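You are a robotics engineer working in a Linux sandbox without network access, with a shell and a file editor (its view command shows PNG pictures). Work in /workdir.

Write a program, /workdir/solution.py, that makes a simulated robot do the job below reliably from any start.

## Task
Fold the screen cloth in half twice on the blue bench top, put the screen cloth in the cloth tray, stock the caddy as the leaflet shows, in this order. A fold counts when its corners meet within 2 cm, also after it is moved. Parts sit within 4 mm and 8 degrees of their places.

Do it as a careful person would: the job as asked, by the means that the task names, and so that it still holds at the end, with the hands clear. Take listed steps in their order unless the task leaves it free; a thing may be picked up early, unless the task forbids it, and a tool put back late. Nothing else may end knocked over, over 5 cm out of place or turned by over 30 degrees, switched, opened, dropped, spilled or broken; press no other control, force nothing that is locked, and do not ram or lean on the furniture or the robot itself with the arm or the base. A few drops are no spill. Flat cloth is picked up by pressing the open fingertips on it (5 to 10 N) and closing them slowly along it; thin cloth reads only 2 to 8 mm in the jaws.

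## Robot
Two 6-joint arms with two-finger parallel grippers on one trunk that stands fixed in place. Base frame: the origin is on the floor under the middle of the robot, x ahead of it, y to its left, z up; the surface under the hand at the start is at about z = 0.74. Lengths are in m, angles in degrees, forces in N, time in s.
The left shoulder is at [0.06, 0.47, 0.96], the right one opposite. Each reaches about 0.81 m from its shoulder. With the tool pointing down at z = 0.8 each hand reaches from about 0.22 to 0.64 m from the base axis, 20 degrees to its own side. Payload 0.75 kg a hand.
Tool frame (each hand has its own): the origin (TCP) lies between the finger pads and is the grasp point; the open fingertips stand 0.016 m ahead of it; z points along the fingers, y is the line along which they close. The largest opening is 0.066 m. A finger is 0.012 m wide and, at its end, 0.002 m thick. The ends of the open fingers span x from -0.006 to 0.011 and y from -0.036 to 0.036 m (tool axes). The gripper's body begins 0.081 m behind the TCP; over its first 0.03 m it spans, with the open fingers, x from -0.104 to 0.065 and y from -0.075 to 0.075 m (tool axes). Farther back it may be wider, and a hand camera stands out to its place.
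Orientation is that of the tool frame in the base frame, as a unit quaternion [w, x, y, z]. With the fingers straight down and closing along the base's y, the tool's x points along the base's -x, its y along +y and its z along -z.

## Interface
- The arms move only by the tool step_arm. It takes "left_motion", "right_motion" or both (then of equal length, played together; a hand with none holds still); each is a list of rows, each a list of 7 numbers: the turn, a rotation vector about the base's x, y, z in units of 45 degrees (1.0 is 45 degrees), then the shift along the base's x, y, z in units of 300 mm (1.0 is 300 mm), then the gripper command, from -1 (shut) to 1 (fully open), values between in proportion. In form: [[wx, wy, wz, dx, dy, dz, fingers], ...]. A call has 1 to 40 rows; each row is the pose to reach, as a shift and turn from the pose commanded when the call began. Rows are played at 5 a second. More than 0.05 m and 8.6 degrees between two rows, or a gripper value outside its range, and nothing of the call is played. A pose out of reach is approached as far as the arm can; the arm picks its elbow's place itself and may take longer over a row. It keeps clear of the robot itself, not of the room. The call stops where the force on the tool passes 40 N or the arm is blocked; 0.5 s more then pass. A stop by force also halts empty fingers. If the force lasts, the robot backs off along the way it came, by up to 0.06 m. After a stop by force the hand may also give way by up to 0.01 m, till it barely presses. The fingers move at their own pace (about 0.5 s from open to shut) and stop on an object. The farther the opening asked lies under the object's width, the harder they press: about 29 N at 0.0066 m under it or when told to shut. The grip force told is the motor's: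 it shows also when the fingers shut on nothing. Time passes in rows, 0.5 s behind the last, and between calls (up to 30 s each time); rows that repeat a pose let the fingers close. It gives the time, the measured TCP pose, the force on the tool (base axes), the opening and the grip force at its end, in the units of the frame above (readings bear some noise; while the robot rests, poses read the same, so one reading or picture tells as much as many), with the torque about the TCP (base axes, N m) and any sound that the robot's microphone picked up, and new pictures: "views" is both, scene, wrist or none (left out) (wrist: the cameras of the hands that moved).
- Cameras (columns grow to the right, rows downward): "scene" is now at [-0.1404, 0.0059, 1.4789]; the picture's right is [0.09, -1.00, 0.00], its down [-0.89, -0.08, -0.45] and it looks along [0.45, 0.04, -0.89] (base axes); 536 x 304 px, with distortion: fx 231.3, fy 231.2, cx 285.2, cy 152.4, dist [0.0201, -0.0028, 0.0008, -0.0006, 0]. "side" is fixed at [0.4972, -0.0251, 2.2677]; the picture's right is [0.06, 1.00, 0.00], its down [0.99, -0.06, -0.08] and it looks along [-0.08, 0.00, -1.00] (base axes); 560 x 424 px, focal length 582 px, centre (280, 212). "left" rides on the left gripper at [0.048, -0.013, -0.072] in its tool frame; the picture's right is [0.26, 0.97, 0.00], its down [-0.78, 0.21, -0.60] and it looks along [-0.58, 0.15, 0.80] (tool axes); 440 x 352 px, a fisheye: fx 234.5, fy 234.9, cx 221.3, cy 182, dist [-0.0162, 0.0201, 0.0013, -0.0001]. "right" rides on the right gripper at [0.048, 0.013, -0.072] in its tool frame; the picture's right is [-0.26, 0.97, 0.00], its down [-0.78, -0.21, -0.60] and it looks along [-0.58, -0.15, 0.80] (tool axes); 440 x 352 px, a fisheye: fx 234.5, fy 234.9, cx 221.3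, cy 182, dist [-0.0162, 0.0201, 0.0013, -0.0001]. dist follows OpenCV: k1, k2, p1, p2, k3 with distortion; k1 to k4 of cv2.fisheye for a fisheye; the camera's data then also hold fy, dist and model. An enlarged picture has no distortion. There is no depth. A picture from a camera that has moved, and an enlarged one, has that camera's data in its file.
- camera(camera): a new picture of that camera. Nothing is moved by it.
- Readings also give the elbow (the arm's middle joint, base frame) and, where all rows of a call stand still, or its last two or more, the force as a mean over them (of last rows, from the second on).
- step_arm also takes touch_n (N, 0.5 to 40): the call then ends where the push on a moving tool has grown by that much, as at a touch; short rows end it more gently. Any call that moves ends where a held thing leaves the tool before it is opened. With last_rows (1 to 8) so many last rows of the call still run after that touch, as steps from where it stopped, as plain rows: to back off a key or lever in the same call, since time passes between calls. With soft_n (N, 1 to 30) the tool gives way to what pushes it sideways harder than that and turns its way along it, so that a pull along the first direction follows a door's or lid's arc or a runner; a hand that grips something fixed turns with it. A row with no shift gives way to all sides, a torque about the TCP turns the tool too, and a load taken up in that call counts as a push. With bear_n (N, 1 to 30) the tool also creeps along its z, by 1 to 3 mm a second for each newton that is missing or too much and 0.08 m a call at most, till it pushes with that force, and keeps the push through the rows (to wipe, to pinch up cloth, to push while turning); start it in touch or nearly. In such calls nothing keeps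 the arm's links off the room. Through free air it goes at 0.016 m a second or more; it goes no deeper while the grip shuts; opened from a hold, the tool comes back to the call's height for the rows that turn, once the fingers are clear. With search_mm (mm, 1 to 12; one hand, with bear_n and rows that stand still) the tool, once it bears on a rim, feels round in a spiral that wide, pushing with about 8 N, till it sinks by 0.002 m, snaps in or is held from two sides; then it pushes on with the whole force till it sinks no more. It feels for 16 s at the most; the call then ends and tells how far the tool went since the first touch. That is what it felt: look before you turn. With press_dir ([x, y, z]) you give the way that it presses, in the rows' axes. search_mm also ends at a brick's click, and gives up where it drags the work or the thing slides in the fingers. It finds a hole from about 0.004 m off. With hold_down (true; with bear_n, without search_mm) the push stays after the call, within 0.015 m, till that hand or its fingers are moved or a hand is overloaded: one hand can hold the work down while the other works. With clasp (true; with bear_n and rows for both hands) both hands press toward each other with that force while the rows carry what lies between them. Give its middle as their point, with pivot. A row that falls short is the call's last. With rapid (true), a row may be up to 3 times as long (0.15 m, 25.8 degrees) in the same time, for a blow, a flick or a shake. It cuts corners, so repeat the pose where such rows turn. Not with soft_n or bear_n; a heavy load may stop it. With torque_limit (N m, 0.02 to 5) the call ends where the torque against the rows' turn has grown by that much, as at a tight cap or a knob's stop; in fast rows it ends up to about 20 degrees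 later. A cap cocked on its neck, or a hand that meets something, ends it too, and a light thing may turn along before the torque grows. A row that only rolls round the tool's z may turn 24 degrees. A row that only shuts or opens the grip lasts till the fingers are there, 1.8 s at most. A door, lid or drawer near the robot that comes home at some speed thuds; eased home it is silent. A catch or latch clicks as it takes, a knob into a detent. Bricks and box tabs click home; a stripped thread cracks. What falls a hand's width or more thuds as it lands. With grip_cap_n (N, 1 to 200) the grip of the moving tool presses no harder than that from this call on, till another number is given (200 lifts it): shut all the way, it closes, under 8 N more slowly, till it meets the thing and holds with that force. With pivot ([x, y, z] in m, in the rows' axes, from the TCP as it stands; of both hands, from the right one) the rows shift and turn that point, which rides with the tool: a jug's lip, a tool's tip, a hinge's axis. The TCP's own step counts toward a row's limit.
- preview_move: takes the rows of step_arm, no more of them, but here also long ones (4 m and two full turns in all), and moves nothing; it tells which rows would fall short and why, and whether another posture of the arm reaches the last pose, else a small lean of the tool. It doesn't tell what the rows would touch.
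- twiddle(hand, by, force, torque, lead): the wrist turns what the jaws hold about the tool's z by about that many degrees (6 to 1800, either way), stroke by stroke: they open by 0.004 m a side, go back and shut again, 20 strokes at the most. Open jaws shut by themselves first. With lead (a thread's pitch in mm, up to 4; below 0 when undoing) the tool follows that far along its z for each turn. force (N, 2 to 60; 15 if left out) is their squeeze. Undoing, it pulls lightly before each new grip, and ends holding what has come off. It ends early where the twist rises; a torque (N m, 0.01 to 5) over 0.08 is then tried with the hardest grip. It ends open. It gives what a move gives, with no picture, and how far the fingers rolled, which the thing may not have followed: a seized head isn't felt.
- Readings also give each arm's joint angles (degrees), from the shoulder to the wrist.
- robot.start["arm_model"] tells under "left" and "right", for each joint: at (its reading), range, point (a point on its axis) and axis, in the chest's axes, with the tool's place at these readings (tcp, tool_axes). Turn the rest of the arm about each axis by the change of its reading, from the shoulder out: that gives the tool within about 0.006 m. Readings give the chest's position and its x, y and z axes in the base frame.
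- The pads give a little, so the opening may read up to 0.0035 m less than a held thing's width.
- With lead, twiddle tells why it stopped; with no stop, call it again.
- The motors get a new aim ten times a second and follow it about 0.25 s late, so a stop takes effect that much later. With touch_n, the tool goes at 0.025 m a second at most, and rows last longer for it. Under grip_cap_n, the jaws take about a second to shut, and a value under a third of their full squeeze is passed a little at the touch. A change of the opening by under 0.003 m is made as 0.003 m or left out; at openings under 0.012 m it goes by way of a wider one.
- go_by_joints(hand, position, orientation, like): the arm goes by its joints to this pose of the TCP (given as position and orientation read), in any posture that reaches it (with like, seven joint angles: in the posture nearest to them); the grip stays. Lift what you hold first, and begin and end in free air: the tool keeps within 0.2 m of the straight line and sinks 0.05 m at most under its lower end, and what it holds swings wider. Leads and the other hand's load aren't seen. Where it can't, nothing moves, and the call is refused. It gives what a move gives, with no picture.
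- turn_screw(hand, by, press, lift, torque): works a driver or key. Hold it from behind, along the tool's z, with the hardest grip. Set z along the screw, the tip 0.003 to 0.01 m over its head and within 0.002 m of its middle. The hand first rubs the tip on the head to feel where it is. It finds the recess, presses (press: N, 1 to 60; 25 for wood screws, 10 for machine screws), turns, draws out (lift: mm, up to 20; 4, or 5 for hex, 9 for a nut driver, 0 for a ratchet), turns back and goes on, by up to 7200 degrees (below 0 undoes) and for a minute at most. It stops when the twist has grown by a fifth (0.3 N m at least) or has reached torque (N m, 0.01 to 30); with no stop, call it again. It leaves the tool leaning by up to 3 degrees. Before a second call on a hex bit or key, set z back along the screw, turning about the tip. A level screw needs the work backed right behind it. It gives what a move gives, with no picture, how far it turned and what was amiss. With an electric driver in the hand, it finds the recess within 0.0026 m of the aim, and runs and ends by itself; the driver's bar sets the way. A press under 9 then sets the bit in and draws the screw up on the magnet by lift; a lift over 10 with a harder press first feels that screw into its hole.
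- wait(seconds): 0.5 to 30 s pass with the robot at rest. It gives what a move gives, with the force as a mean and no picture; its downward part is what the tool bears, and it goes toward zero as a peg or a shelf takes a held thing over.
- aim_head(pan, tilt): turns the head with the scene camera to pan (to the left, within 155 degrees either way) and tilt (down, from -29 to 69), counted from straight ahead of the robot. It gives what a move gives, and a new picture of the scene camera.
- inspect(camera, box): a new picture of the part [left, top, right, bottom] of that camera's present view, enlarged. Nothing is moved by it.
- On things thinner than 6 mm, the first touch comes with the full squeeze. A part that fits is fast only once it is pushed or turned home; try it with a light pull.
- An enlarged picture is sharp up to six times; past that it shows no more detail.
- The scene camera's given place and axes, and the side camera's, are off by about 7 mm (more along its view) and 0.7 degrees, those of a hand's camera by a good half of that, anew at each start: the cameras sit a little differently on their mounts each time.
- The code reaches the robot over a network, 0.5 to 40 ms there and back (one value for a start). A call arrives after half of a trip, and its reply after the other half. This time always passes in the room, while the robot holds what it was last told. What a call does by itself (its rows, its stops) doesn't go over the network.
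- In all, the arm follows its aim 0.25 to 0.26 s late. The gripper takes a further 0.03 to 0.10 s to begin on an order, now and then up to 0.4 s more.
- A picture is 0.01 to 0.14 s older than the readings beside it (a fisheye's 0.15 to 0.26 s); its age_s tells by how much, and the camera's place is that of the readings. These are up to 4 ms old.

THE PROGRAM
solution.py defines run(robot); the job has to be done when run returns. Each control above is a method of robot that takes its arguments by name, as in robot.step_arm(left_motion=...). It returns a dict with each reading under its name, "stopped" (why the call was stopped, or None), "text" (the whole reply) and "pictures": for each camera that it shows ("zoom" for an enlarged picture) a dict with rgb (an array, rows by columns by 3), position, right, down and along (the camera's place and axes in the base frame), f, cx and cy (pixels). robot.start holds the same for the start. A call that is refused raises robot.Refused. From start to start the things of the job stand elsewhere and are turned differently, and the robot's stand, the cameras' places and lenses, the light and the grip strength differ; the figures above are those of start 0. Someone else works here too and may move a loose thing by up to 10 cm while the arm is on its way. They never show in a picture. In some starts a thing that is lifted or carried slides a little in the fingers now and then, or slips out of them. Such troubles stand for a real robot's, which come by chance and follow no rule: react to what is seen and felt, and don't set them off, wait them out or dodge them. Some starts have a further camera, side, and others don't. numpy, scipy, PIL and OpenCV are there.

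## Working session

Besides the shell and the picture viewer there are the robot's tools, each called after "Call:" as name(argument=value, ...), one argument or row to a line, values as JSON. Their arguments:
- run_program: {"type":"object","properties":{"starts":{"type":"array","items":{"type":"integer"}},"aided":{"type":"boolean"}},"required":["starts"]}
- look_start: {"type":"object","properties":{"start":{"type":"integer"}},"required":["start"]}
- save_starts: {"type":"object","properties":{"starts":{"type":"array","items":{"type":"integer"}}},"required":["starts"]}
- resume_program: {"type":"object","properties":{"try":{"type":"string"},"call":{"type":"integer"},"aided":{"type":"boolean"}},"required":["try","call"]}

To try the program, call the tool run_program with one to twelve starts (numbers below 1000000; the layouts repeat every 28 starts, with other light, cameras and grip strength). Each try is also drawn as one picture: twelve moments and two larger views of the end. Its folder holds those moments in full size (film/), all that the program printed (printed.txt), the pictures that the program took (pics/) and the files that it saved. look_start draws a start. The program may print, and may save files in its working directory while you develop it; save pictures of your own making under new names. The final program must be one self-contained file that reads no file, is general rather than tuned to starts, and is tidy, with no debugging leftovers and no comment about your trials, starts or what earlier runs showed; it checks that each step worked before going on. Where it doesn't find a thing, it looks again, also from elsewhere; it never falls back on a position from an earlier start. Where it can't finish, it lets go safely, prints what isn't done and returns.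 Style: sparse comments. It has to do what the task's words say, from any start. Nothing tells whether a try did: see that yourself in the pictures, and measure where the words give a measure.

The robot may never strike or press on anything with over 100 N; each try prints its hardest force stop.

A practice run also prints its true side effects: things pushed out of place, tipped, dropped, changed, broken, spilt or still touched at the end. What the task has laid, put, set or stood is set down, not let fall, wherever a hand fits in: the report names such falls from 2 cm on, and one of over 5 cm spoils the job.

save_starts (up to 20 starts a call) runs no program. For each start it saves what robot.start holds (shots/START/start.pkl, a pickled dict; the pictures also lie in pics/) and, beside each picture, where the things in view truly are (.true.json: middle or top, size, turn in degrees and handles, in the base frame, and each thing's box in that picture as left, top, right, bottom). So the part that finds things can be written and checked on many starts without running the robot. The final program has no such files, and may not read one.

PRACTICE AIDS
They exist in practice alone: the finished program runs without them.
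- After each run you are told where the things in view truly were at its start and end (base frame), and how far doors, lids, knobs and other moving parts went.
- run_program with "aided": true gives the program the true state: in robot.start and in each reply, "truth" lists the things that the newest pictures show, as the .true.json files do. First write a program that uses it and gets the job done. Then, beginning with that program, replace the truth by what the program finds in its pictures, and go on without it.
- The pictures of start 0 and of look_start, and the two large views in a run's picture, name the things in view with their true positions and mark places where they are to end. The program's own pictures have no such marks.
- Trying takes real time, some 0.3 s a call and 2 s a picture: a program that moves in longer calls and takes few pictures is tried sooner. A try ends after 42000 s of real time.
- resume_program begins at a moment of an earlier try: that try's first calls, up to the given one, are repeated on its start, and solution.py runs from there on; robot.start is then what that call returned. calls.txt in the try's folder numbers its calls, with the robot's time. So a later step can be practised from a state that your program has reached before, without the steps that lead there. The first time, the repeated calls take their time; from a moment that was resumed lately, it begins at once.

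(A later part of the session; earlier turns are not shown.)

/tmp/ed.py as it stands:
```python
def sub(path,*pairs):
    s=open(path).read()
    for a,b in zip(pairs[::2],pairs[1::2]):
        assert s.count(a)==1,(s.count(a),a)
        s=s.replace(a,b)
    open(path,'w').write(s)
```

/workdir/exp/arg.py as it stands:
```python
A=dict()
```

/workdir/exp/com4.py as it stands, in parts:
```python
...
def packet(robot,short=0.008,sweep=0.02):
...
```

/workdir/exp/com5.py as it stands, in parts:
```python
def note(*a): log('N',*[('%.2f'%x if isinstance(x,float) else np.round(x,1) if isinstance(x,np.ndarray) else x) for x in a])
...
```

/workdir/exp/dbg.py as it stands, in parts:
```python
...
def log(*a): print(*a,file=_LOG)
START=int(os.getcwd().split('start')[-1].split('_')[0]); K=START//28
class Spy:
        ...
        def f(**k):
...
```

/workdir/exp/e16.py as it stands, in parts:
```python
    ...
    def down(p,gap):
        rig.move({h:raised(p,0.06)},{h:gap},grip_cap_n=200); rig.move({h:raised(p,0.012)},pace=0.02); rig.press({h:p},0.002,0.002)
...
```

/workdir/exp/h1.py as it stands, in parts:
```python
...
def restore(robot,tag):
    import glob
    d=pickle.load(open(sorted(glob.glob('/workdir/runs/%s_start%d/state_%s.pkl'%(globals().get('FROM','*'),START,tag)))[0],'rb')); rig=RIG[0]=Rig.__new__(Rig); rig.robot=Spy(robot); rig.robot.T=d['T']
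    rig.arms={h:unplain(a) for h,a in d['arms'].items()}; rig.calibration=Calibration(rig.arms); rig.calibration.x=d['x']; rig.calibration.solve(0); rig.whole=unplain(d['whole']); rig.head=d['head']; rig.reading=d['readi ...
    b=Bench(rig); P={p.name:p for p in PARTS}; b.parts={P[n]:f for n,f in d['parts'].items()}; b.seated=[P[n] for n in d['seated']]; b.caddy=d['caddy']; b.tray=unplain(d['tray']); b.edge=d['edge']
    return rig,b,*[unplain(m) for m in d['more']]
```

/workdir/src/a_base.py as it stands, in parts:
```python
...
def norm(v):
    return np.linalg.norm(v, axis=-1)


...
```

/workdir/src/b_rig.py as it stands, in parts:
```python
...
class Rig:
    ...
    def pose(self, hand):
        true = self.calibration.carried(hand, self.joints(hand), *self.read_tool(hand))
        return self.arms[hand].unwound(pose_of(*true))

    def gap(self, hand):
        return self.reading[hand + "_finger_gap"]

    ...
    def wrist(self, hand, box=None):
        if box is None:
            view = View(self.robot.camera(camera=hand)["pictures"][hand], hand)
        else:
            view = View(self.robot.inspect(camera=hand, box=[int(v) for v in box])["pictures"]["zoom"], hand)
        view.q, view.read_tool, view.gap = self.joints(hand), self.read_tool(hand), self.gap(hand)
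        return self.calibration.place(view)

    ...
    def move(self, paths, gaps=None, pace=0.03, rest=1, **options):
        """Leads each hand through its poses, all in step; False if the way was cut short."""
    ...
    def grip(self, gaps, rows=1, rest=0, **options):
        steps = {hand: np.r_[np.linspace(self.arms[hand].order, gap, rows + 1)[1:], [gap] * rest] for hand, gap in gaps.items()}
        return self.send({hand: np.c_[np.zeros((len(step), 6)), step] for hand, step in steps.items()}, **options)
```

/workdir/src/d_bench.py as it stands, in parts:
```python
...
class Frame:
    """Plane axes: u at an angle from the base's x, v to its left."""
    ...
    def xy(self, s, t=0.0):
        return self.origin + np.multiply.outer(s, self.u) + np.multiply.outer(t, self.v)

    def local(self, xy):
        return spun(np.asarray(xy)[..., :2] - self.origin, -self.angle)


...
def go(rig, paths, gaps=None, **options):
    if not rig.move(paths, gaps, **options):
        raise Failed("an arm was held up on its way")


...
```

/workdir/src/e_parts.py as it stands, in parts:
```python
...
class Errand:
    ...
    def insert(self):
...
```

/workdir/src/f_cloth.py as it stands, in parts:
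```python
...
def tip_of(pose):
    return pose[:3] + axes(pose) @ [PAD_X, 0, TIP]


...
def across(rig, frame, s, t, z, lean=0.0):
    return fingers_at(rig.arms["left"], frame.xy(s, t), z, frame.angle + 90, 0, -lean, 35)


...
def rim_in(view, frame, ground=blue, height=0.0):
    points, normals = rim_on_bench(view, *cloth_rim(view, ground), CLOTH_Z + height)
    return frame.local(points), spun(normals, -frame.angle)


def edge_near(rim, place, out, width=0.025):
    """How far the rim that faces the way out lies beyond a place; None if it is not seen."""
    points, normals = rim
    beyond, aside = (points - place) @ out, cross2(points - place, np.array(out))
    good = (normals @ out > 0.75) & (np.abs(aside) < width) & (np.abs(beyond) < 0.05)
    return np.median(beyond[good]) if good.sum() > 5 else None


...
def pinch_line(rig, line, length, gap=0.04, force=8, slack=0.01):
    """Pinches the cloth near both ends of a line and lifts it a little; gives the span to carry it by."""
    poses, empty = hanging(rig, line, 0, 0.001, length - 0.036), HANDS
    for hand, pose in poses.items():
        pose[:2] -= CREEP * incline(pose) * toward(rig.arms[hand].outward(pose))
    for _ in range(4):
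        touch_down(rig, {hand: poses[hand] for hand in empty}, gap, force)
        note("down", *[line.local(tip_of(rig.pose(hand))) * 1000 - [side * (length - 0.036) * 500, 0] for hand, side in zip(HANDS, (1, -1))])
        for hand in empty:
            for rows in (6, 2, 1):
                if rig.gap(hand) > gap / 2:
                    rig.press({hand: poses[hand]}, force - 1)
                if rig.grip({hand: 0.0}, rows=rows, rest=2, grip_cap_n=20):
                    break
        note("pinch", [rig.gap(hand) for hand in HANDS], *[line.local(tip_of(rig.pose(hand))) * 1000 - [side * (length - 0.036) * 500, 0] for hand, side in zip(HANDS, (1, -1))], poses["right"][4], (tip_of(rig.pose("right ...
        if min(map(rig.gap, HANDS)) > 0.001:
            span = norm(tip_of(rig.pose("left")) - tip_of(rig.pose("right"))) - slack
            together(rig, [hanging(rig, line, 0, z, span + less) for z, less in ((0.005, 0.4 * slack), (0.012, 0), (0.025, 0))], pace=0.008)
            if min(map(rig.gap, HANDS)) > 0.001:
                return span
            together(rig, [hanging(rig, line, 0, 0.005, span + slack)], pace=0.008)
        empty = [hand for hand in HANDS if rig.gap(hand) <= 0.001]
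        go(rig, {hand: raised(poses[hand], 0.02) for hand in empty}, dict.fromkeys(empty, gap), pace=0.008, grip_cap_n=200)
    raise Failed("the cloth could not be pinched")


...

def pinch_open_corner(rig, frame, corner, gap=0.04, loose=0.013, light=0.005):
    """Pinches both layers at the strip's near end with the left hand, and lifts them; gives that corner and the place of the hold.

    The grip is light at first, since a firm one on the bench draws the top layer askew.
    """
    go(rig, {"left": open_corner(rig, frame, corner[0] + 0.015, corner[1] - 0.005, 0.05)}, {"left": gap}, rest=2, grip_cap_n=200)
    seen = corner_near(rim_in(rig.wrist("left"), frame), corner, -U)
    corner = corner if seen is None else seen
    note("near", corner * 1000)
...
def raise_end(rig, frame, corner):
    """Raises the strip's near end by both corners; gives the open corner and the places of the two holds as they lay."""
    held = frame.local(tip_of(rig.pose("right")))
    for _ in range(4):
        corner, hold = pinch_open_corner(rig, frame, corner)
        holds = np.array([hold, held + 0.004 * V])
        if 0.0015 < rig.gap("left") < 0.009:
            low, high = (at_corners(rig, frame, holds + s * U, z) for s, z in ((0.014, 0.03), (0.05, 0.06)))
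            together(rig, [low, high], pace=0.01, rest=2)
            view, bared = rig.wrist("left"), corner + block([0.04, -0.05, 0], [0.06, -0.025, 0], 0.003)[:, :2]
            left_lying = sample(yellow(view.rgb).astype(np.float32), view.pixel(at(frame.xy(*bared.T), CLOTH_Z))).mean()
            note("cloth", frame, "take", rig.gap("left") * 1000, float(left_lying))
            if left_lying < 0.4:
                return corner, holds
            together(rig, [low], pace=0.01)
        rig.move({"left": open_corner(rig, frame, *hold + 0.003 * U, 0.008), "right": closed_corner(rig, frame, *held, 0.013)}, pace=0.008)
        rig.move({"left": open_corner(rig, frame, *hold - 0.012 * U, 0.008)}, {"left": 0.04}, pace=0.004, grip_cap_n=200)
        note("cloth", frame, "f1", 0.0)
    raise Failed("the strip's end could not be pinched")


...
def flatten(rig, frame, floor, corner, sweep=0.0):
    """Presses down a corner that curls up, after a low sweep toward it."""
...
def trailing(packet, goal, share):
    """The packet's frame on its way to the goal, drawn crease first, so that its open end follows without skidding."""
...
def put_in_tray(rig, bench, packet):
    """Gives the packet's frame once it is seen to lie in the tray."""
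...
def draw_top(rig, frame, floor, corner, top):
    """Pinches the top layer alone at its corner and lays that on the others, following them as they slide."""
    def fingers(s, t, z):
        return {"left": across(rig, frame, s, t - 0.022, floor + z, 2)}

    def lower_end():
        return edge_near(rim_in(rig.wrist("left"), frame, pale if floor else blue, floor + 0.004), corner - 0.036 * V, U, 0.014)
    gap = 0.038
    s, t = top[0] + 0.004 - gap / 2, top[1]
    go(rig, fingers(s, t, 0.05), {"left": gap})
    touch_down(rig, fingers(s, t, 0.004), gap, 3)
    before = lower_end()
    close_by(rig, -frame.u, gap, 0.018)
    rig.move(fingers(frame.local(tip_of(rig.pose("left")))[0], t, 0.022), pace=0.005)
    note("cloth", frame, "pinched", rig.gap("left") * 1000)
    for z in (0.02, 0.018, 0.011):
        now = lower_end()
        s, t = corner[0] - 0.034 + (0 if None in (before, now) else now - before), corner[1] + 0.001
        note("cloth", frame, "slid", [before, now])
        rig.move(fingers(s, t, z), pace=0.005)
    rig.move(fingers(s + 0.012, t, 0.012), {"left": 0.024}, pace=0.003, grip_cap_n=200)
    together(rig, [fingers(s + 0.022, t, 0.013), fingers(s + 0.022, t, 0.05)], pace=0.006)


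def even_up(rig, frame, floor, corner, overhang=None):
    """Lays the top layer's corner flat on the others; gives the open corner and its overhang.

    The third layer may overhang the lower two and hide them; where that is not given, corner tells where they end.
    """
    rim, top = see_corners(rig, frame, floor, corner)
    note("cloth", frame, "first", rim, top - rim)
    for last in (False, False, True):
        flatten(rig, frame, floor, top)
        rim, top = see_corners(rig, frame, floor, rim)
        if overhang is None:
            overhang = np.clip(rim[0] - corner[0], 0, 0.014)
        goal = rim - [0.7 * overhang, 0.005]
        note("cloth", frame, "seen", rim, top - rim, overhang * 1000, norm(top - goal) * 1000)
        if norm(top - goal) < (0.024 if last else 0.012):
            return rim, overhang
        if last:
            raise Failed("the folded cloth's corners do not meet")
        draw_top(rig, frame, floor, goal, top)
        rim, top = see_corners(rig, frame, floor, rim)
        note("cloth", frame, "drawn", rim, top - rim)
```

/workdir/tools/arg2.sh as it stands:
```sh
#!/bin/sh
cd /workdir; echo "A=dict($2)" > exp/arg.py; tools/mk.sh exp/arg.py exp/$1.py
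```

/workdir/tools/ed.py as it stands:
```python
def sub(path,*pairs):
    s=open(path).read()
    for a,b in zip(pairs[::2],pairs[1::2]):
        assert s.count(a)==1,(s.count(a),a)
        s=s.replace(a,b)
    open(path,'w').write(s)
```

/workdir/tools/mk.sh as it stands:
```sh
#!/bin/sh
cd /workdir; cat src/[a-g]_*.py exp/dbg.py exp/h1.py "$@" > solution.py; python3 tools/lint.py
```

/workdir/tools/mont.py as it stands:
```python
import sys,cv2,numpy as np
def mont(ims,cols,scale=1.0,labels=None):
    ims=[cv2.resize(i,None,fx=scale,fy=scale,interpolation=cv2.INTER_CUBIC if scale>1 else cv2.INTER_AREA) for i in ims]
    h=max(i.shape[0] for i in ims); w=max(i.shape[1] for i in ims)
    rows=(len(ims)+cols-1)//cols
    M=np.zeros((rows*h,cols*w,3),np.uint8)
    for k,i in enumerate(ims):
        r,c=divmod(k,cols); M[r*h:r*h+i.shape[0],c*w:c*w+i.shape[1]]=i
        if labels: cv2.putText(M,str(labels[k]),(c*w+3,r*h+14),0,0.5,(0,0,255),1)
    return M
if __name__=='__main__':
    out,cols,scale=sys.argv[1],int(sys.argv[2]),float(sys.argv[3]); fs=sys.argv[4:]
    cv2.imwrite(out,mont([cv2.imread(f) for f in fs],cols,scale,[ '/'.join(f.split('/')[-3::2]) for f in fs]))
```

View /workdir/v/a.png

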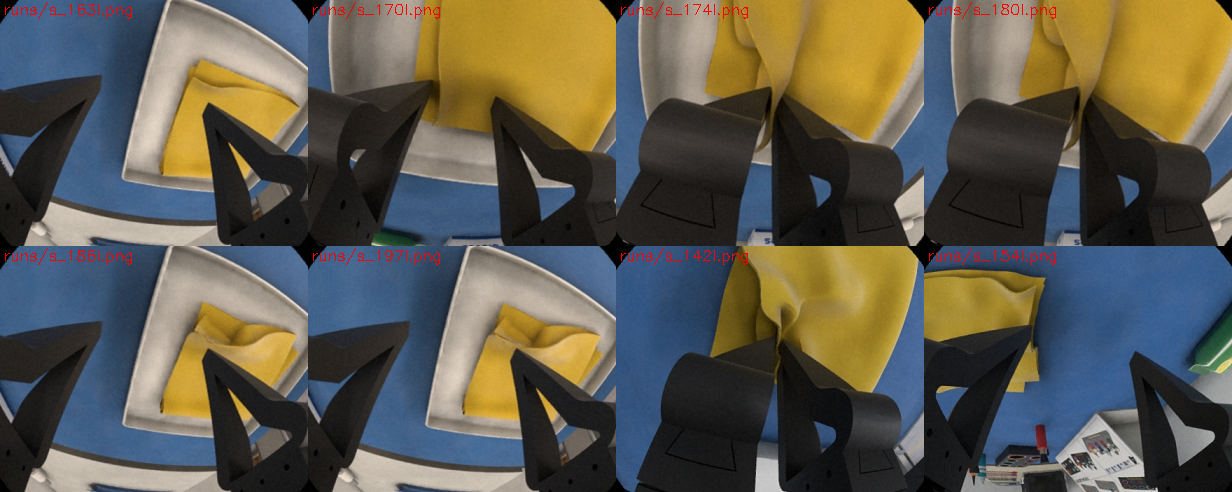

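```bash
cd /workdir && cat exp/e70.py; for d in runs/226_* runs/238_* runs/241_*; do python3 - $d <<'E'
import sys,re
t=open(sys.argv[1]+'/log.txt').read()
if 'C down' in t:
    a,b=t.split('SAVE packet')
    s=[l for l in a.split('\n') if l.startswith('C seen')][-1]; e=[l for l in b.split('\n') if l.startswith('C seen')][0]
    P=[[int(x) for x in p.split()] for p in re.findall(r'\(([^)]*)\)',s)]; Q=[[int(x) for x in p.split()] for p in re.findall(r'\(([^)]*)\)',e)]
    print(sys.argv[1][5:8],sys.argv[1][-3:],'call',b.split()[0],'top',re.search(r'top (\d+)',s)[1],'c1-c2',P[1][0]-P[2][0],'c0',P[0][0],'land',re.findall(r'N land #\d+ (.*)',b)[-1],'hold',re.search(r'C hold.*(\[.*)',b)[1],'d',re.search(r'C down.* (\S+)',b)[1],'dc2',Q[2][0]-P[2][0],Q[2][1]-P[2][1],'| B',s.split()[-1],re.search(r'max (\d+)',s)[1],'T',e.split()[-1],re.search(r'max (\d+)',e)[1])
E
done | sed 's/  */ /g'
```

```text
FROM='208'
def take_packet(rig, packet, t=0.009):
    gap,lean,force,outside,shift,roll,lead,cap=A['P']
    go(rig, {"left": across(rig, packet, -0.064, t, 0.06)}, {"left": gap}, rest=2)
    rim = rim_in(rig.wrist("left"), packet)
    beyond = edge_near(rim, [-0.072, t], -U, 0.02)
    straddle(rig, packet, across, -0.072 - beyond, t, -1, gap, lean, force, outside)
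    note("cloth", packet, "land")
    close_by(rig, packet.u, gap, shift, roll, lead, cap)
    cv2.imwrite('t_hold.png',rig.wrist('left').rgb[...,::-1].astype(np.uint8))
    return rig.gap("left") > 0.002
def run(robot):
    rig,bench,frame,corner,overhang=restore(robot,'packet')
    frame = put_in_tray(rig, bench, Frame(frame.xy(*corner - 0.074), frame.angle))
    rim, top = see_corners(rig, frame, TRAY_FLOOR, np.array([0.074, 0.068])); flatten(rig, frame, TRAY_FLOOR, top)
226 358 call 127 top 31 c1-c2 13 c0 -2 land [-9.5 -4.5] -9.8 1.5 -5.1 hold [-47.1 5.9] 12.2 d 10.3 dc2 -4 2 | B 9.6 17 T 12.6 20
226 424 call 137 top 20 c1-c2 5 c0 2 land [-9.6 -5.6] -10.0 2.8 -5.1 hold [-45.1 4.4] 13.4 d 4.1 dc2 -1 0 | B 8.2 17 T 6.9 15
226 426 call 137 top 23 c1-c2 9 c0 2 land [-10.5 -4.3] -11.7 0.8 -5.0 hold [-46.7 6.2] 11.8 d 10.3 dc2 -12 5 | B 4.8 18 T 10.0 19
226 430 call 113 top 20 c1-c2 8 c0 1 land [-9.3 -5.1] -10.4 1.2 -5.0 hold [-47.2 6.3] 12.0 d 3.9 dc2 -1 3 | B 7.7 18 T 8.4 15
226 441 call 157 top 23 c1-c2 6 c0 1 land [-9.7 -4.7] -9.8 1.7 -5.0 hold [-45.2 5.3] 12.9 d 9.7 dc2 -9 2 | B 4.8 16 T 10.9 17
226 460 call 109 top 20 c1-c2 5 c0 2 land [-9.1 -5.5] -10.0 2.1 -5.0 hold [-41.1 4.7] 12.9 d 10.2 dc2 -12 7 | B 8.1 19 T 12.0 18
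226 463 call 167 top 19 c1-c2 10 c0 -7 land [-9.2 -5.3] -9.9 1.7 -5.1 hold [-32.4 6.9] 4.8 d 4.5 dc2 -19 7 | B 2.5 28 T 35.4 45
226 465 call 117 top 27 c1-c2 5 c0 2 land [-9.4 -4.9] -9.6 2.3 -5.2 hold [-47.8 6.1] 12.9 d 3.5 dc2 -1 1 | B 8.7 19 T 6.0 15
238 430 call 152 top 22 c1-c2 6 c0 3 land [-9.2 -4.8] -11.3 1.0 -4.9 hold [-45.3 6. ] 7.8 d 3.9 dc2 -9 -1 | B 4.7 16 T 8.8 15
238 431 call 114 top 21 c1-c2 5 c0 2 land [-10.1 -5.4] -10.2 1.1 -5.0 hold [-46.4 5.8] 12.4 d 10.5 dc2 -9 4 | B 5.2 15 T 11.1 18
238 459 call 115 top 22 c1-c2 8 c0 -1 land [-9.1 -4.8] -8.8 2.5 -5.2 hold [-47.7 5.4] 12.4 d 10.1 dc2 -8 3 | B 6.0 16 T 14.1 20
238 460 call 112 top 21 c1-c2 3 c0 -3 land [-9.5 -5.2] -11.1 2.5 -5.2 hold [-37.9 6.4] 5.4 d 5.4 dc2 -14 9 | B 6.0 19 T 5.0 15
238 463 call 115 top 21 c1-c2 3 c0 1 land [-9.7 -5.4] -11.6 1.7 -5.3 hold [-46.8 5. ] 12.3 d 9.9 dc2 -12 9 | B 3.5 13 T 10.2 14
238 466 call 132 top 35 c1-c2 6 c0 -2 land [-9.8 -4.3] -11.7 3.2 -5.2 hold [-41.8 5. ] 15.2 d 9.6 dc2 -11 5 | B 5.9 17 T 14.8 23
238 467 call 114 top 21 c1-c2 7 c0 2 land [-8.1 -5. ] -10.6 4.3 -5.3 hold [-46.4 5.4] 12.0 d 10.1 dc2 -15 7 | B 2.2 17 T 12.8 20
238 468 call 115 top 21 c1-c2 6 c0 3 land [-9.4 -5.9] -11.5 2.2 -5.0 hold [-44.5 5.8] 13.9 d 4.6 dc2 -5 0 | B 2.9 14 T 3.6 12
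238 469 call 157 top 23 c1-c2 9 c0 3 land [-10.8 -4.1] -11.6 1.4 -5.0 hold [-47.2 6.1] 13.6 d 3.8 dc2 -4 0 | B 8.5 18 T 8.9 17
238 470 call 132 top 21 c1-c2 2 c0 1 land [-10.3 -4.9] -12.1 2.6 -5.1 hold [-38.6 6.6] 4.3 d 4.0 dc2 1 -2 | B 6.5 18 T 3.0 17
238 471 call 141 top 40 c1-c2 146 c0 3 land [-9.8 -5.5] -13.8 2.2 -5.3 hold [-41.1 4.1] 13.2 d 5.9 dc2 6 -20 | B 3.8 154 T 3.3 152
238 472 call 112 top 19 c1-c2 7 c0 2 land [-9.2 -5.7] -8.5 3.2 -5.2 hold [-47.6 4.8] 13.9 d 3.9 dc2 -2 -1 | B 6.2 15 T 4.9 15
241 474 call 166 top 25 c1-c2 10 c0 7 land [-9.6 -5.6] -10.5 3.0 -5.0 hold [-39.3 4.5] 12.0 d 10.6 dc2 -11 7 | B 5.1 17 T 15.5 25
241 475 call 110 top 23 c1-c2 5 c0 1 land [-8.9 -4.1] -9.9 3.1 -4.9 hold [-42.7 5.5] 4.0 d 3.6 dc2 5 3 | B 3.2 17 T 2.6 19
241 476 call 125 top 21 c1-c2 8 c0 -4 land [-9.4 -5.6] -11.2 1.9 -5.2 hold [-43.6 5.1] 12.3 d 10.1 dc2 -10 3 | B 2.3 15 T 12.7 19
241 477 call 138 top 19 c1-c2 9 c0 2 land [-9.6 -4.9] -10.2 2.8 -5.2 hold [-44.5 5.4] 11.7 d 9.8 dc2 4 -1 | B 6.0 17 T 10.8 15
241 478 call 112 top 18 c1-c2 6 c0 3 land [-10.9 -3.9] -11.0 1.8 -4.8 hold [-47.2 5.9] 6.8 d 4.2 dc2 -1 0 | B 6.9 15 T 8.8 14
241 479 call 117 top 23 c1-c2 5 c0 3 land [-8.8 -4.5] -10.1 2.0 -5.0 hold [-42.5 3.9] 13.0 d 3.5 dc2 -6 2 | B 9.3 17 T 9.0 16
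241 480 call 201 top 25 c1-c2 7 c0 5 land [-9. -5.] -8.7 1.7 -5.0 hold [-50.6 5.5] 11.9 d 3.6 dc2 -3 7 | B 11.4 20 T 8.8 16
241 481 call 136 top 21 c1-c2 6 c0 2 land [-9.8 -4. ] -11.2 1.7 -5.2 hold [-49.8 5.8] 11.4 d 4.9 dc2 7 -2 | B 9.0 16 T 6.3 17
241 482 call 131 top 34 c1-c2 5 c0 4 land [-10.3 -4.6] -8.2 1.8 -5.0 hold [-45.5 5.5] 12.5 d 3.6 dc2 -5 5 | B 11.7 20 T 9.0 17
241 483 call 118 top 25 c1-c2 10 c0 2 land [-10.1 -3.5] -11.5 1.5 -5.0 hold [-47.5 6.7] 11.2 d 3.4 dc2 0 6 | B 4.4 17 T 7.8 18
241 484 call 155 top 27 c1-c2 9 c0 -3 land [-10.1 -4.8] -8.9 3.2 -4.9 hold [-44.6 5.5] 13.5 d 9.9 dc2 -1 4 | B 9.6 17 T 7.8 16
```

```bash
cd /workdir && cat > exp/e76.py <<'E'
FROM={476:'241',474:'241',478:'241',479:'241',483:'241',481:'241',475:'241'}.get(START,'238')
def tell(rig,f,tag):
    note("cloth", f, tag, rig.gap("left") * 1000)
    cv2.imwrite('t_%02d%s.png'%(rig.robot.n,tag),rig.wrist('left',[110,50,350,242]).rgb[...,::-1].astype(np.uint8))
def draw_packet(rig, packet, goal):
    hold = packet.local(tip_of(rig.pose("left")))
    tell(rig,packet,'hold')
    frames = [trailing(packet, goal, share) for share in np.linspace(0, 1, 21)]
    gone = np.cumsum(norm(np.diff([f.xy(*hold) for f in frames], axis=0)))
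    heights = np.minimum(np.interp(gone, [0, 0.015, 0.04, 0.1, 0.2], [0.008, 0.025, 0.037, 0.046, 0.052]),
                         np.interp(gone[-1] - gone, [0, 0.04, 0.08], [0.021, 0.043, 0.052]))
    poses = [across(rig, f, hold[0] + 0.4 * max(0, z - 0.02), hold[1], z, min(A.get('lean',38), 12 + 1200 * way)) for f, way, z in zip(frames[1:], gone, heights)]
    for a,b in ((0,1),(1,3),(3,7),(7,11),(11,16),(16,20)):
        rig.move({"left": poses[a:b]}, pace=0.012); tell(rig,frames[b],'s%d'%b)
    rig.grip({"left": 0.02}, rows=2, rest=1, grip_cap_n=200)
    go(rig, {"left": [across(rig, goal, hold[0] - s, hold[1], z, 38) for s, z in ((0.022, 0.028), (0.035, 0.07))]}, {"left": 0.036}, pace=0.008)
    tell(rig,goal,'off')
    return goal
def run(robot):
    rig,bench,frame,corner,overhang=restore(robot,'packet')
    frame = put_in_tray(rig, bench, Frame(frame.xy(*corner - 0.074), frame.angle))
E
tools/arg2.sh e76 ""
```

```text
(no output)
```

Call:
resume_program(
  try="238_start467",
  call=114,
  aided=true,
)

```text
start 467: the program ran to its end; ended at 222 s after 42 calls; force stops 0; side effects: none; picture: runs/242_start467/film.png
truly, at the start (base frame, m): screen cloth middle [0.407, 0.12, 0.741], its own corners [[0.243, 0.253, 0.741], [0.273, -0.043, 0.741], [0.57, -0.008, 0.742], [0.538, 0.279, 0.741]], 100% lying open; blue bench top top [0.585, 0.075, 0.74], turned -90.0 degrees; cloth tray inside top [0.435, 0.41, 0.744], turned -90.0 degrees; cleaning caddy middle [0.554, -0.308, 0.754], turned -65.0 degrees; solvent bottle middle [0.398, -0.307, 0.793], turned 50.0 degrees; screen spray middle [0.264, -0.337, 0.794], turned -171.0 degrees; finger cot tube middle [0.329, -0.387, 0.775], turned 166.0 degrees; air blower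 middle [0.294, -0.264, 0.794], turned 148.0 degrees; swab tube middle [0.291, -0.1, 0.783], turned -156.0 degrees; lens brush middle [0.447, -0.135, 0.78], turned -152.0 degrees; inspection torch middle [0.369, -0.442, 0.782], turned 43.0 degrees; sticker tub middle [0.385, -0.114, 0.769], turned -142.0 degrees; leaflet middle [0.774, -0.225, 0.873], turned -90.0 degrees
truly, at the end (base frame, m): screen cloth middle [0.436, 0.42, 0.748], its own corners [[0.507, 0.351, 0.746], [0.508, 0.347, 0.756], [0.51, 0.363, 0.76], [0.501, 0.353, 0.745]], 27% lying open; blue bench top top [0.585, 0.075, 0.74], turned -90.0 degrees; cloth tray inside top [0.435, 0.41, 0.744], turned -90.0 degrees; cleaning caddy middle [0.554, -0.308, 0.754], turned -65.0 degrees; solvent bottle middle [0.398, -0.307, 0.793], turned 50.0 degrees; screen spray middle [0.264, -0.337, 0.794], turned -171.0 degrees; finger cot tube middle [0.329, -0.387, 0.775], turned 166.0 degrees; air blower middle [0.294, -0.264, 0.794], turned 148.0 degrees; swab tube middle [0.291, -0.1, 0.783], turned -156.0 degrees; lens brush middle [0.447, -0.135, 0.78], turned -152.0 degrees; inspection torch middle [0.369, -0.442, 0.782], turned 43.0 degrees; sticker tub middle [0.385, -0.114, 0.769], turned -142.0 degrees; cloth tray middle [0.435, 0.41, 0.752], turned -90.0 degrees; red lead middle [0.392, -0.865, 0.742]; red power plug middle [0.54, -0.83, 0.745], turned -90.0 degrees
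```

```bash
cd /workdir && grep "^C" runs/242_*/log.txt | cut -c1-120; python3 tools/mont.py v/a.png 4 0.45 runs/242_*/t_*.png
```

```text
C land #12 (2 7 2) (12 6 10) (5 4 14) max 17 top 21 c3 (62 65 0) 
C hold #14 (2 7 2) (12 7 10) (1 7 14) max 17 top 20 c3 (63 65 0) 15.4
C s1 #17 (2 7 2) (10 6 10) (-4 8 15) max 17 top 44 c3 (72 63 0) 10.1
C s3 #20 (2 7 2) (10 7 10) (-4 8 15) max 18 top 58 c3 (73 60 0) 10.1
C s7 #23 (2 7 2) (11 6 10) (-3 7 15) max 17 top 62 c3 (75 56 0) 10.1
C s11 #26 (3 6 2) (10 6 10) (-3 8 14) max 16 top 68 c3 (76 55 0) 9.9
C s16 #29 (2 7 1) (10 7 4) (-2 10 12) max 16 top 68 c3 (78 59 0) 9.9
C s20 #32 (2 6 2) (7 7 10) (-8 10 15) max 20 top 34 c3 (72 67 4) 9.9
C off #36 (2 6 1) (6 7 11) (-10 9 15) max 20 top 25 c3 (69 67 4) 35.9
```

View /workdir/v/a.png

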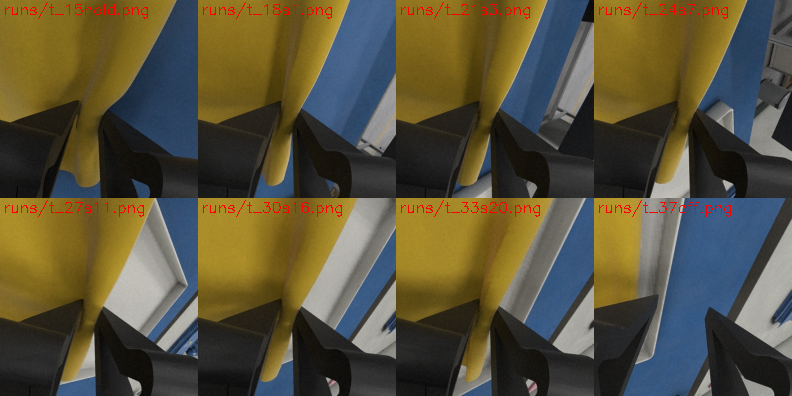

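```bash
cd /workdir && cat > tools/cor.py <<'E'
"""corrector table"""
import sys,re,glob,numpy as np
P=lambda l:np.array([[int(x) for x in p.split()] for p in re.findall(r'\(([^)]*)\)',l)])
B=lambda l:[np.array([float(x) for x in p.split()]) for p in re.findall(r'\[([^]]*)\]',l)]
for r in sys.argv[1:]:
  for d in sorted(glob.glob(f'/workdir/runs/{r}_*')):
    L=[l for l in open(d+'/log.txt') if l.startswith('C ')]
    for i,l in enumerate(L):
        if l.startswith('C pinched'):
            s=[x for x in L[:i] if x.startswith('C seen')][-1]; k=[x for x in L[i:i+4] if x.startswith('C slid')][-1]; dr=[x for x in L[i:] if x.startswith('C drawn')]; e=[x for x in L[i:] if x.startswith('C seen')]
            if not e: continue
            rim=B(s)[0]; oh=float(s.split()[-2]); g=rim[0]-0.7*oh; b,n=B(k)[0][[0,-1]]; c3=P(k)[3]
            f=lambda l:'%s %s %s'%(tuple(P(l)[1].tolist()),tuple(P(l)[2].tolist()),re.search(r'max (\d+)',l)[1])
            print(r,d[-3:],'T' if c3[2] else 'B',f(s),'g',l.split()[-1],'c1',P(k)[1][0],'slid',(c3-P(s)[3])[:2],'rel %.0f abs %.0f'%(g+n-b-c3[0],g+n-c3[0]),'->',tuple(P(dr[0])[2].tolist()),'->',f(e[0]))
E
python3 tools/cor.py 190 198 207 208 219 220 226 238 241 | sed 's/, / /g;s/  */ /g'
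```

```text
198 420 T (21 30 -1) (-11 27 13) 37 g 2.3 c1 21 slid [-7 2] rel 12 abs 20 -> (-4 34 5) -> (20 33 0) (-7 36 2) 39
198 420 T (17 35 0) (-9 37 2) 42 g 2.3 c1 13 slid [-5 -1] rel 14 abs 21 -> (-3 38 7) -> (12 43 0) (-4 40 8) 45
198 421 T (2 6 2) (-16 11 13) 23 g 2.5 c1 4 slid [-18 6] rel 6 abs 7 -> (-4 8 7) -> (3 8 3) (-4 10 4) 11
198 423 T (34 -15 0) (33 -18 9) 39 g 2.0 c1 35 slid [-3 1] rel 30 abs 34 -> (32 -2 7) -> (36 -15 0) (32 -2 6) 39
207 426 T (8 -3 9) (-8 -1 15) 18 g 2.7 c1 8 slid [-22 7] rel 15 abs 17 -> (-3 -2 11) -> (9 0 5) (3 -1 8) 10
207 431 T (3 10 12) (-13 10 15) 22 g 2.4 c1 3 slid [-18 3] rel 7 abs 14 -> (-9 10 9) -> (2 11 9) (-14 12 4) 19
207 433 T (-2 19 7) (-16 20 13) 29 g 0.0 c1 -3 slid [-24 2] rel 9 abs 8 -> (-15 19 8) -> (-4 19 7) (-16 19 9) 26
207 433 T (-4 19 7) (-16 19 9) 26 g 2.1 c1 -6 slid [-15 7] rel 9 abs 9 -> (-10 12 10) -> (-6 19 2) (-6 14 5) 20
207 437 T (5 5 11) (-10 8 14) 19 g 2.5 c1 5 slid [-18 6] rel 8 abs 14 -> (-6 6 10) -> (5 8 6) (0 7 7) 11
208 442 T (8 4 2) (-12 8 12) 23 g 2.9 c1 8 slid [-17 4] rel 7 abs 12 -> (-3 6 11) -> (7 6 3) (1 7 6) 10
219 452 T (6 9 11) (-10 10 15) 21 g 2.4 c1 5 slid [-17 6] rel 10 abs 15 -> (-4 10 14) -> (5 10 7) (-3 12 8) 15
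220 337 T (0 5 18) (-12 8 13) 19 g 2.4 c1 4 slid [-15 4] rel 11 abs 15 -> (-1 9 10) -> (7 9 11) (-6 11 6) 16
220 358 T (4 10 13) (-10 7 14) 19 g 2.7 c1 7 slid [-14 -3] rel -5 abs -0 -> (-14 10 7) -> (8 9 11) (-11 11 11) 21
220 358 T (8 9 11) (-11 11 11) 21 g 2.3 c1 8 slid [-14 5] rel 11 abs 6 -> (-4 11 7) -> (9 11 6) (4 12 6) 15
220 452 T (6 2 11) (-9 6 15) 18 g 2.4 c1 5 slid [-16 2] rel 7 abs 11 -> (-7 3 15) -> (6 2 10) (-8 8 5) 16
220 459 T (-1 20 9) (-19 25 4) 32 g 2.3 c1 -3 slid [-20 6] rel 8 abs 12 -> (-18 20 0) -> (-1 21 6) (-18 20 0) 27
220 463 T (-17 30 15) (-30 33 10) 46 g 2.4 c1 -18 slid [-23 8] rel 4 abs 7 -> (-23 30 8) -> (-13 31 6) (-24 31 7) 40
220 464 T (6 5 8) (-10 7 15) 19 g 2.5 c1 6 slid [-11 4] rel 7 abs 7 -> (-11 0 28) -> (6 4 6) (-5 6 15) 17
220 465 T (2 7 13) (-11 5 16) 20 g 2.3 c1 2 slid [-22 7] rel 8 abs 13 -> (-8 4 15) -> (4 8 9) (-11 6 12) 17
220 465 T (4 8 9) (-11 6 12) 17 g 9.7 c1 4 slid [-13 2] rel 2 abs 8 -> (-7 6 15) -> (5 9 8) (4 1 10) 13
226 358 T (5 7 5) (-10 8 15) 20 g 1.5 c1 7 slid [-6 -1] rel -5 abs -2 -> (-11 15 16) -> (7 5 4) (-10 15 15) 23
226 358 T (7 5 4) (-10 15 15) 23 g 2.7 c1 -15 slid [-10 3] rel 10 abs 2 -> (-2 16 15) -> (4 8 1) (-2 17 4) 18
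226 460 T (5 2 11) (-9 3 15) 18 g 2.4 c1 6 slid [-16 3] rel 3 abs 9 -> (-6 3 12) -> (5 2 9) (-10 6 8) 16
226 463 T (-9 15 17) (-18 10 14) 27 g 2.4 c1 -8 slid [-2 0] rel -10 abs -2 -> (-24 20 6) -> (-8 16 17) (-18 19 10) 28
226 463 T (-24 21 14) (-37 26 4) 45 g 2.4 c1 -21 slid [-18 8] rel 7 abs 4 -> (-16 22 12) -> (-19 22 6) (-17 24 8) 31
226 463 T (-19 22 6) (-17 24 8) 31 g 5.4 c1 -21 slid [-6 10] rel 11 abs 8 -> (-10 15 6) -> (-9 20 2) (-13 21 4) 28
238 459 T (4 3 12) (-12 7 14) 20 g 2.3 c1 3 slid [-17 2] rel 2 abs 5 -> (-15 4 6) -> (4 4 12) (-12 6 11) 17
238 459 T (4 4 12) (-12 6 11) 17 g 3.7 c1 -19 slid [-6 5] rel -3 abs 0 -> (-7 6 13) -> (1 3 4) (-1 -3 11) 17
238 466 T (1 11 11) (-13 12 15) 23 g 2.4 c1 2 slid [-13 2] rel -1 abs 3 -> (-9 8 13) -> (3 11 10) (-10 12 10) 19
238 467 T (5 7 10) (-10 11 14) 20 g 4.1 c1 -11 slid [-7 12] rel 5 abs 8 -> (-11 0 19) -> (3 0 8) (-9 2 8) 12
241 474 B (1 5 3) (-13 1 8) 20 g 2.9 c1 -17 slid [ 0 -1] rel 4 abs 4 -> (0 10 23) -> (9 11 3) (-1 14 9) 17
241 474 T (4 16 2) (-12 21 7) 25 g 2.9 c1 -13 slid [-9 4] rel 6 abs 3 -> (-7 18 11) -> (4 20 0) (-5 20 3) 21
241 476 T (8 3 3) (-9 6 10) 19 g 2.8 c1 -25 slid [10 -5] rel -6 abs -3 -> (-19 16 37) -> (-10 3 3) (-20 15 37) 45
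```

```bash
cd /workdir && python3 - <<'E'
import sys; sys.path.insert(0,'tools')
from ed import sub
sub('src/f_cloth.py',
'''
    def lower_end():
        return edge_near(rim_in(rig.wrist("left"), frame, pale if floor else blue, floor + 0.004), corner - 0.036 * V, U, 0.014)
''','',
'    before = lower_end()\n','',
'''        now = lower_end()
        s, t = corner[0] - 0.034 + (0 if None in (before, now) else now - before), corner[1] + 0.001
        note("cloth", frame, "slid", [before, now])
''','''        slid = edge_near(rim_in(rig.wrist("left"), frame, pale if floor else blue, floor + 0.004), corner - 0.036 * V, U, 0.014)
        s, t = corner[0] - 0.031 + (slid or 0), corner[1] - 0.002
        note("cloth", frame, "slid", [-0.003, slid])
''',
'''    for last in (False, False, True):
        flatten(rig, frame, floor, top)
''','''    for sweep, last in ((0, False), (0.03, False), (0.03, True)):
        flatten(rig, frame, floor, top, sweep)
''',
'(0.024 if last else 0.012)','(0.024 if last else 0.0125)')
E
cat > tools/tk2.py <<'E'
import sys,re,glob
for r in sys.argv[1:]:
  for d in sorted(glob.glob(f'/workdir/runs/{r}_*')):
    t=open(d+'/log.txt').read()
    if 'C take' not in t and 'N lifted' not in t: continue
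    t=t[t.index('C f1'):]; t=t.split('C far')[0]; out=d[-3:]
    for l in t.split('\n'):
        w=l.split(); P=re.findall(r'\(([^)]*)\)',l)
        if l.startswith('C f1'): out+=' (%s)'%P[1]+(' '+w[-1] if w[-1][-1]!=']' and w[-1]!='0.0' else '')
        elif l.startswith('N land'): out+=' L'+' '.join(w[-3:])
        elif l[:4] in('N cl','N fi','N ag','N li'): out+=' '+w[1][0]+w[3]
        elif l.startswith('C take'): out+=' LOST' if float(w[-1])>0.4 else ' ok'
        if l[:4]=='N li': out+=' |'
    print(out)
E
python3 tools/tk2.py 238 241
```

```text
430 (2 4 2) LNone 2.5 3.2 (-3 1 17) 13.2 c11.7 f11.1 a9.3 l10.5 | LNone 2.0 3.2 (-4 5 14) 11.4 c8.1 l8.1 | ok
431 (2 4 2) LNone 3.2 2.8 (-3 3 10) 13.5 c5.1 l4.3 | ok
459 (3 6 2) LNone 4.3 2.8 (-1 4 2) 13.3 c6.7 l4.8 | ok
460 (2 3 2) LNone 4.6 3.2 (-2 -3 1) 13.2 c4.5 l3.6 | ok
463 (6 4 2) LNone 2.8 3.2 (-2 3 15) 12.9 c4.5 l2.7 | ok
466 (5 6 2) LNone 4.2 3.1 (-3 6 10) 11.2 c6.4 l4.0 | ok
467 (3 3 2) LNone 5.5 3.6 (1 -1 6) 12.4 c6.2 l4.4 | ok
468 (4 5 2) L-5.6 4.5 3.2 (-4 3 27) 11.8 c4.6 l2.9 | ok
469 (5 8 2) L-6.5 2.7 2.8 (-4 6 27) 13.0 c4.5 l2.9 | ok
470 (3 4 2) LNone 4.6 3.1 (-3 2 5) 11.5 c6.2 l4.7 | ok
471 (3 4 2) LNone 4.4 2.9 (-2 4 12) 11.5 c10.9 f9.0 a8.4 l7.8 | ok
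472 (3 3 2) LNone 4.6 3.1 (-3 2 13) 11.5 c11.8 f7.6 l7.6 | ok
474 (5 8 2) L-5.2 4.6 3.1 (-1 2 15) 12.9 c6.0 l1.7 | LOST (14 8 12) L-4.3 4.5 3.4 (8 3 19) 11.8 c4.8 l2.5 | ok
475 (4 6 2) LNone 5.0 3.3 (-2 6 5) 13.0 c6.8 l6.1 | ok
476 (4 4 2) LNone 3.8 3.1 (-4 3 28) 12.3 c4.8 l2.8 | ok
477 (4 7 2) L-7.3 4.5 3.1 (2 5 2) 13.0 c5.1 l2.1 | LOST (18 2 2) LNone 4.5 3.1 (-1 0 4) 12.5 c10.6 f5.8 l2.6 | ok
478 (3 2 2) LNone 3.2 3.3 (-5 1 28) 12.2 c4.6 l3.0 | ok
479 (4 6 2) LNone 4.2 3.2 (-3 6 3) 12.7 c5.0 l4.7 | ok
480 (4 7 2) LNone 4.1 3.0 (-3 5 17) 10.4 c12.8 f11.2 a9.7 l11.0 | (5 10 7) LNone 3.9 3.2 (-3 8 16) 12.8 c13.0 f11.0 a9.7 l11.0 | (5 10 6) LNone 3.9 3.2 (-2 8 17) 10.4 c12.8 f11.2 a9.4 l10.4 | (4 10 4) LNone 3.7 2.9 (-4 11 17) 12.2 c12.4 f10.6 a3.1 l3.1 | ok
481 (1 1 1) LNone 3.4 3.1 (-2 -2 12) 13.0 c8.6 f7.5 l7.5 | ok
482 (4 10 2) LNone 3.4 2.9 (-2 10 4) 12.0 c5.9 l4.0 | ok
483 (1 3 2) LNone 3.3 3.3 (-5 1 16) 12.5 c9.9 f9.9 a3.6 l3.6 | ok
484 (3 8 2) LNone 4.1 3.1 (-3 6 17) 13.3 c12.2 f10.4 a8.3 l5.7 | LOST (1 3 5) LNone 4.2 3.1 (-3 2 4) 12.7 c4.4 l3.1 | ok
```

```bash
cd /workdir && python3 - <<'E'
import sys; sys.path.insert(0,'tools')
from ed import sub
sub('src/f_cloth.py',
'corner, gap=0.04, loose=0.013, light=0.005','corner, gap, loose=0.013, light=0.005',
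'''    for _ in range(4):
        corner, hold = pinch_open_corner(rig, frame, corner)''','''    for gap in (0.04, 0.04, 0.042, 0.04, 0.038, 0.042):
        corner, hold = pinch_open_corner(rig, frame, corner, gap)''',
'0.012 * U, 0.008)}, {"left": 0.04}','0.012 * U, 0.008)}, {"left": gap}')
E
cut -c1-170 runs/241_start473/log.txt | head -20; ls runs/241_start473/s_0[3-5]* runs/11[012]_*/*.png | tr '\n' ' '
```

```text
N tray #27 [-1.  1.] 0.23800000000000007
N parts #31 caddy 0.18 [ 1. -1.] 0.78/2 0.76/2 0.74/5 0.84/1 0.80/3 0.69/2 0.83/3 0.75/1
N web #43 22.9 [ -0. -25.]
N slid #44 [-4.4  8.6  6.9] [18.2, 18.2, -9.3] [-3.5, 3.0, 18.7]
N parts #53 caddy 0.18 [1. 0.] 0.77/2 0.77/2 0.75/4 0.83/1 0.77/3 0.69/2 0.80/3 0.74/0
FAILED #56 the cloth is caught under the caddy
R cloth max 419 xy 419 off (51 -345 -3) | parts true [-181.2  -37.8] z-29 t0 true [-161.9  182.2] z-29 t0 true [-233.1 -221.8] z-29 t0 true [-101.2 -209. ] z-29 t0 true [
```

```bash
cd /workdir && python3 tools/mont.py v/a.png 3 0.6 runs/110_start221/t_{a,b,c}.png runs/241_start473/s_034z.png runs/241_start473/s_045r.png runs/241_start473/s_056z.png; python3 -c "
import cv2;print(cv2.imread('/workdir/v/a.png').shape)"; sed -n 28,48p runs/241_start473/calls.txt | cut -c1-110
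```

```text
(528, 966, 3)
28 45.0 s step_arm
29 45.0 s inspect
30 47.9 s step_arm
31 48.0 s camera
32 52.8 s step_arm
33 52.9 s camera
34 52.9 s inspect
35 57.5 s step_arm
36 61.2 s step_arm
37 61.9 s step_arm
38 62.6 s step_arm
39 63.4 s step_arm
40 64.1 s step_arm
41 69.0 s step_arm
42 72.2 s step_arm
43 73.9 s step_arm
44 76.8 s step_arm
45 76.8 s camera
46 78.4 s step_arm
47 79.7 s step_arm
48 82.7 s step_arm
```

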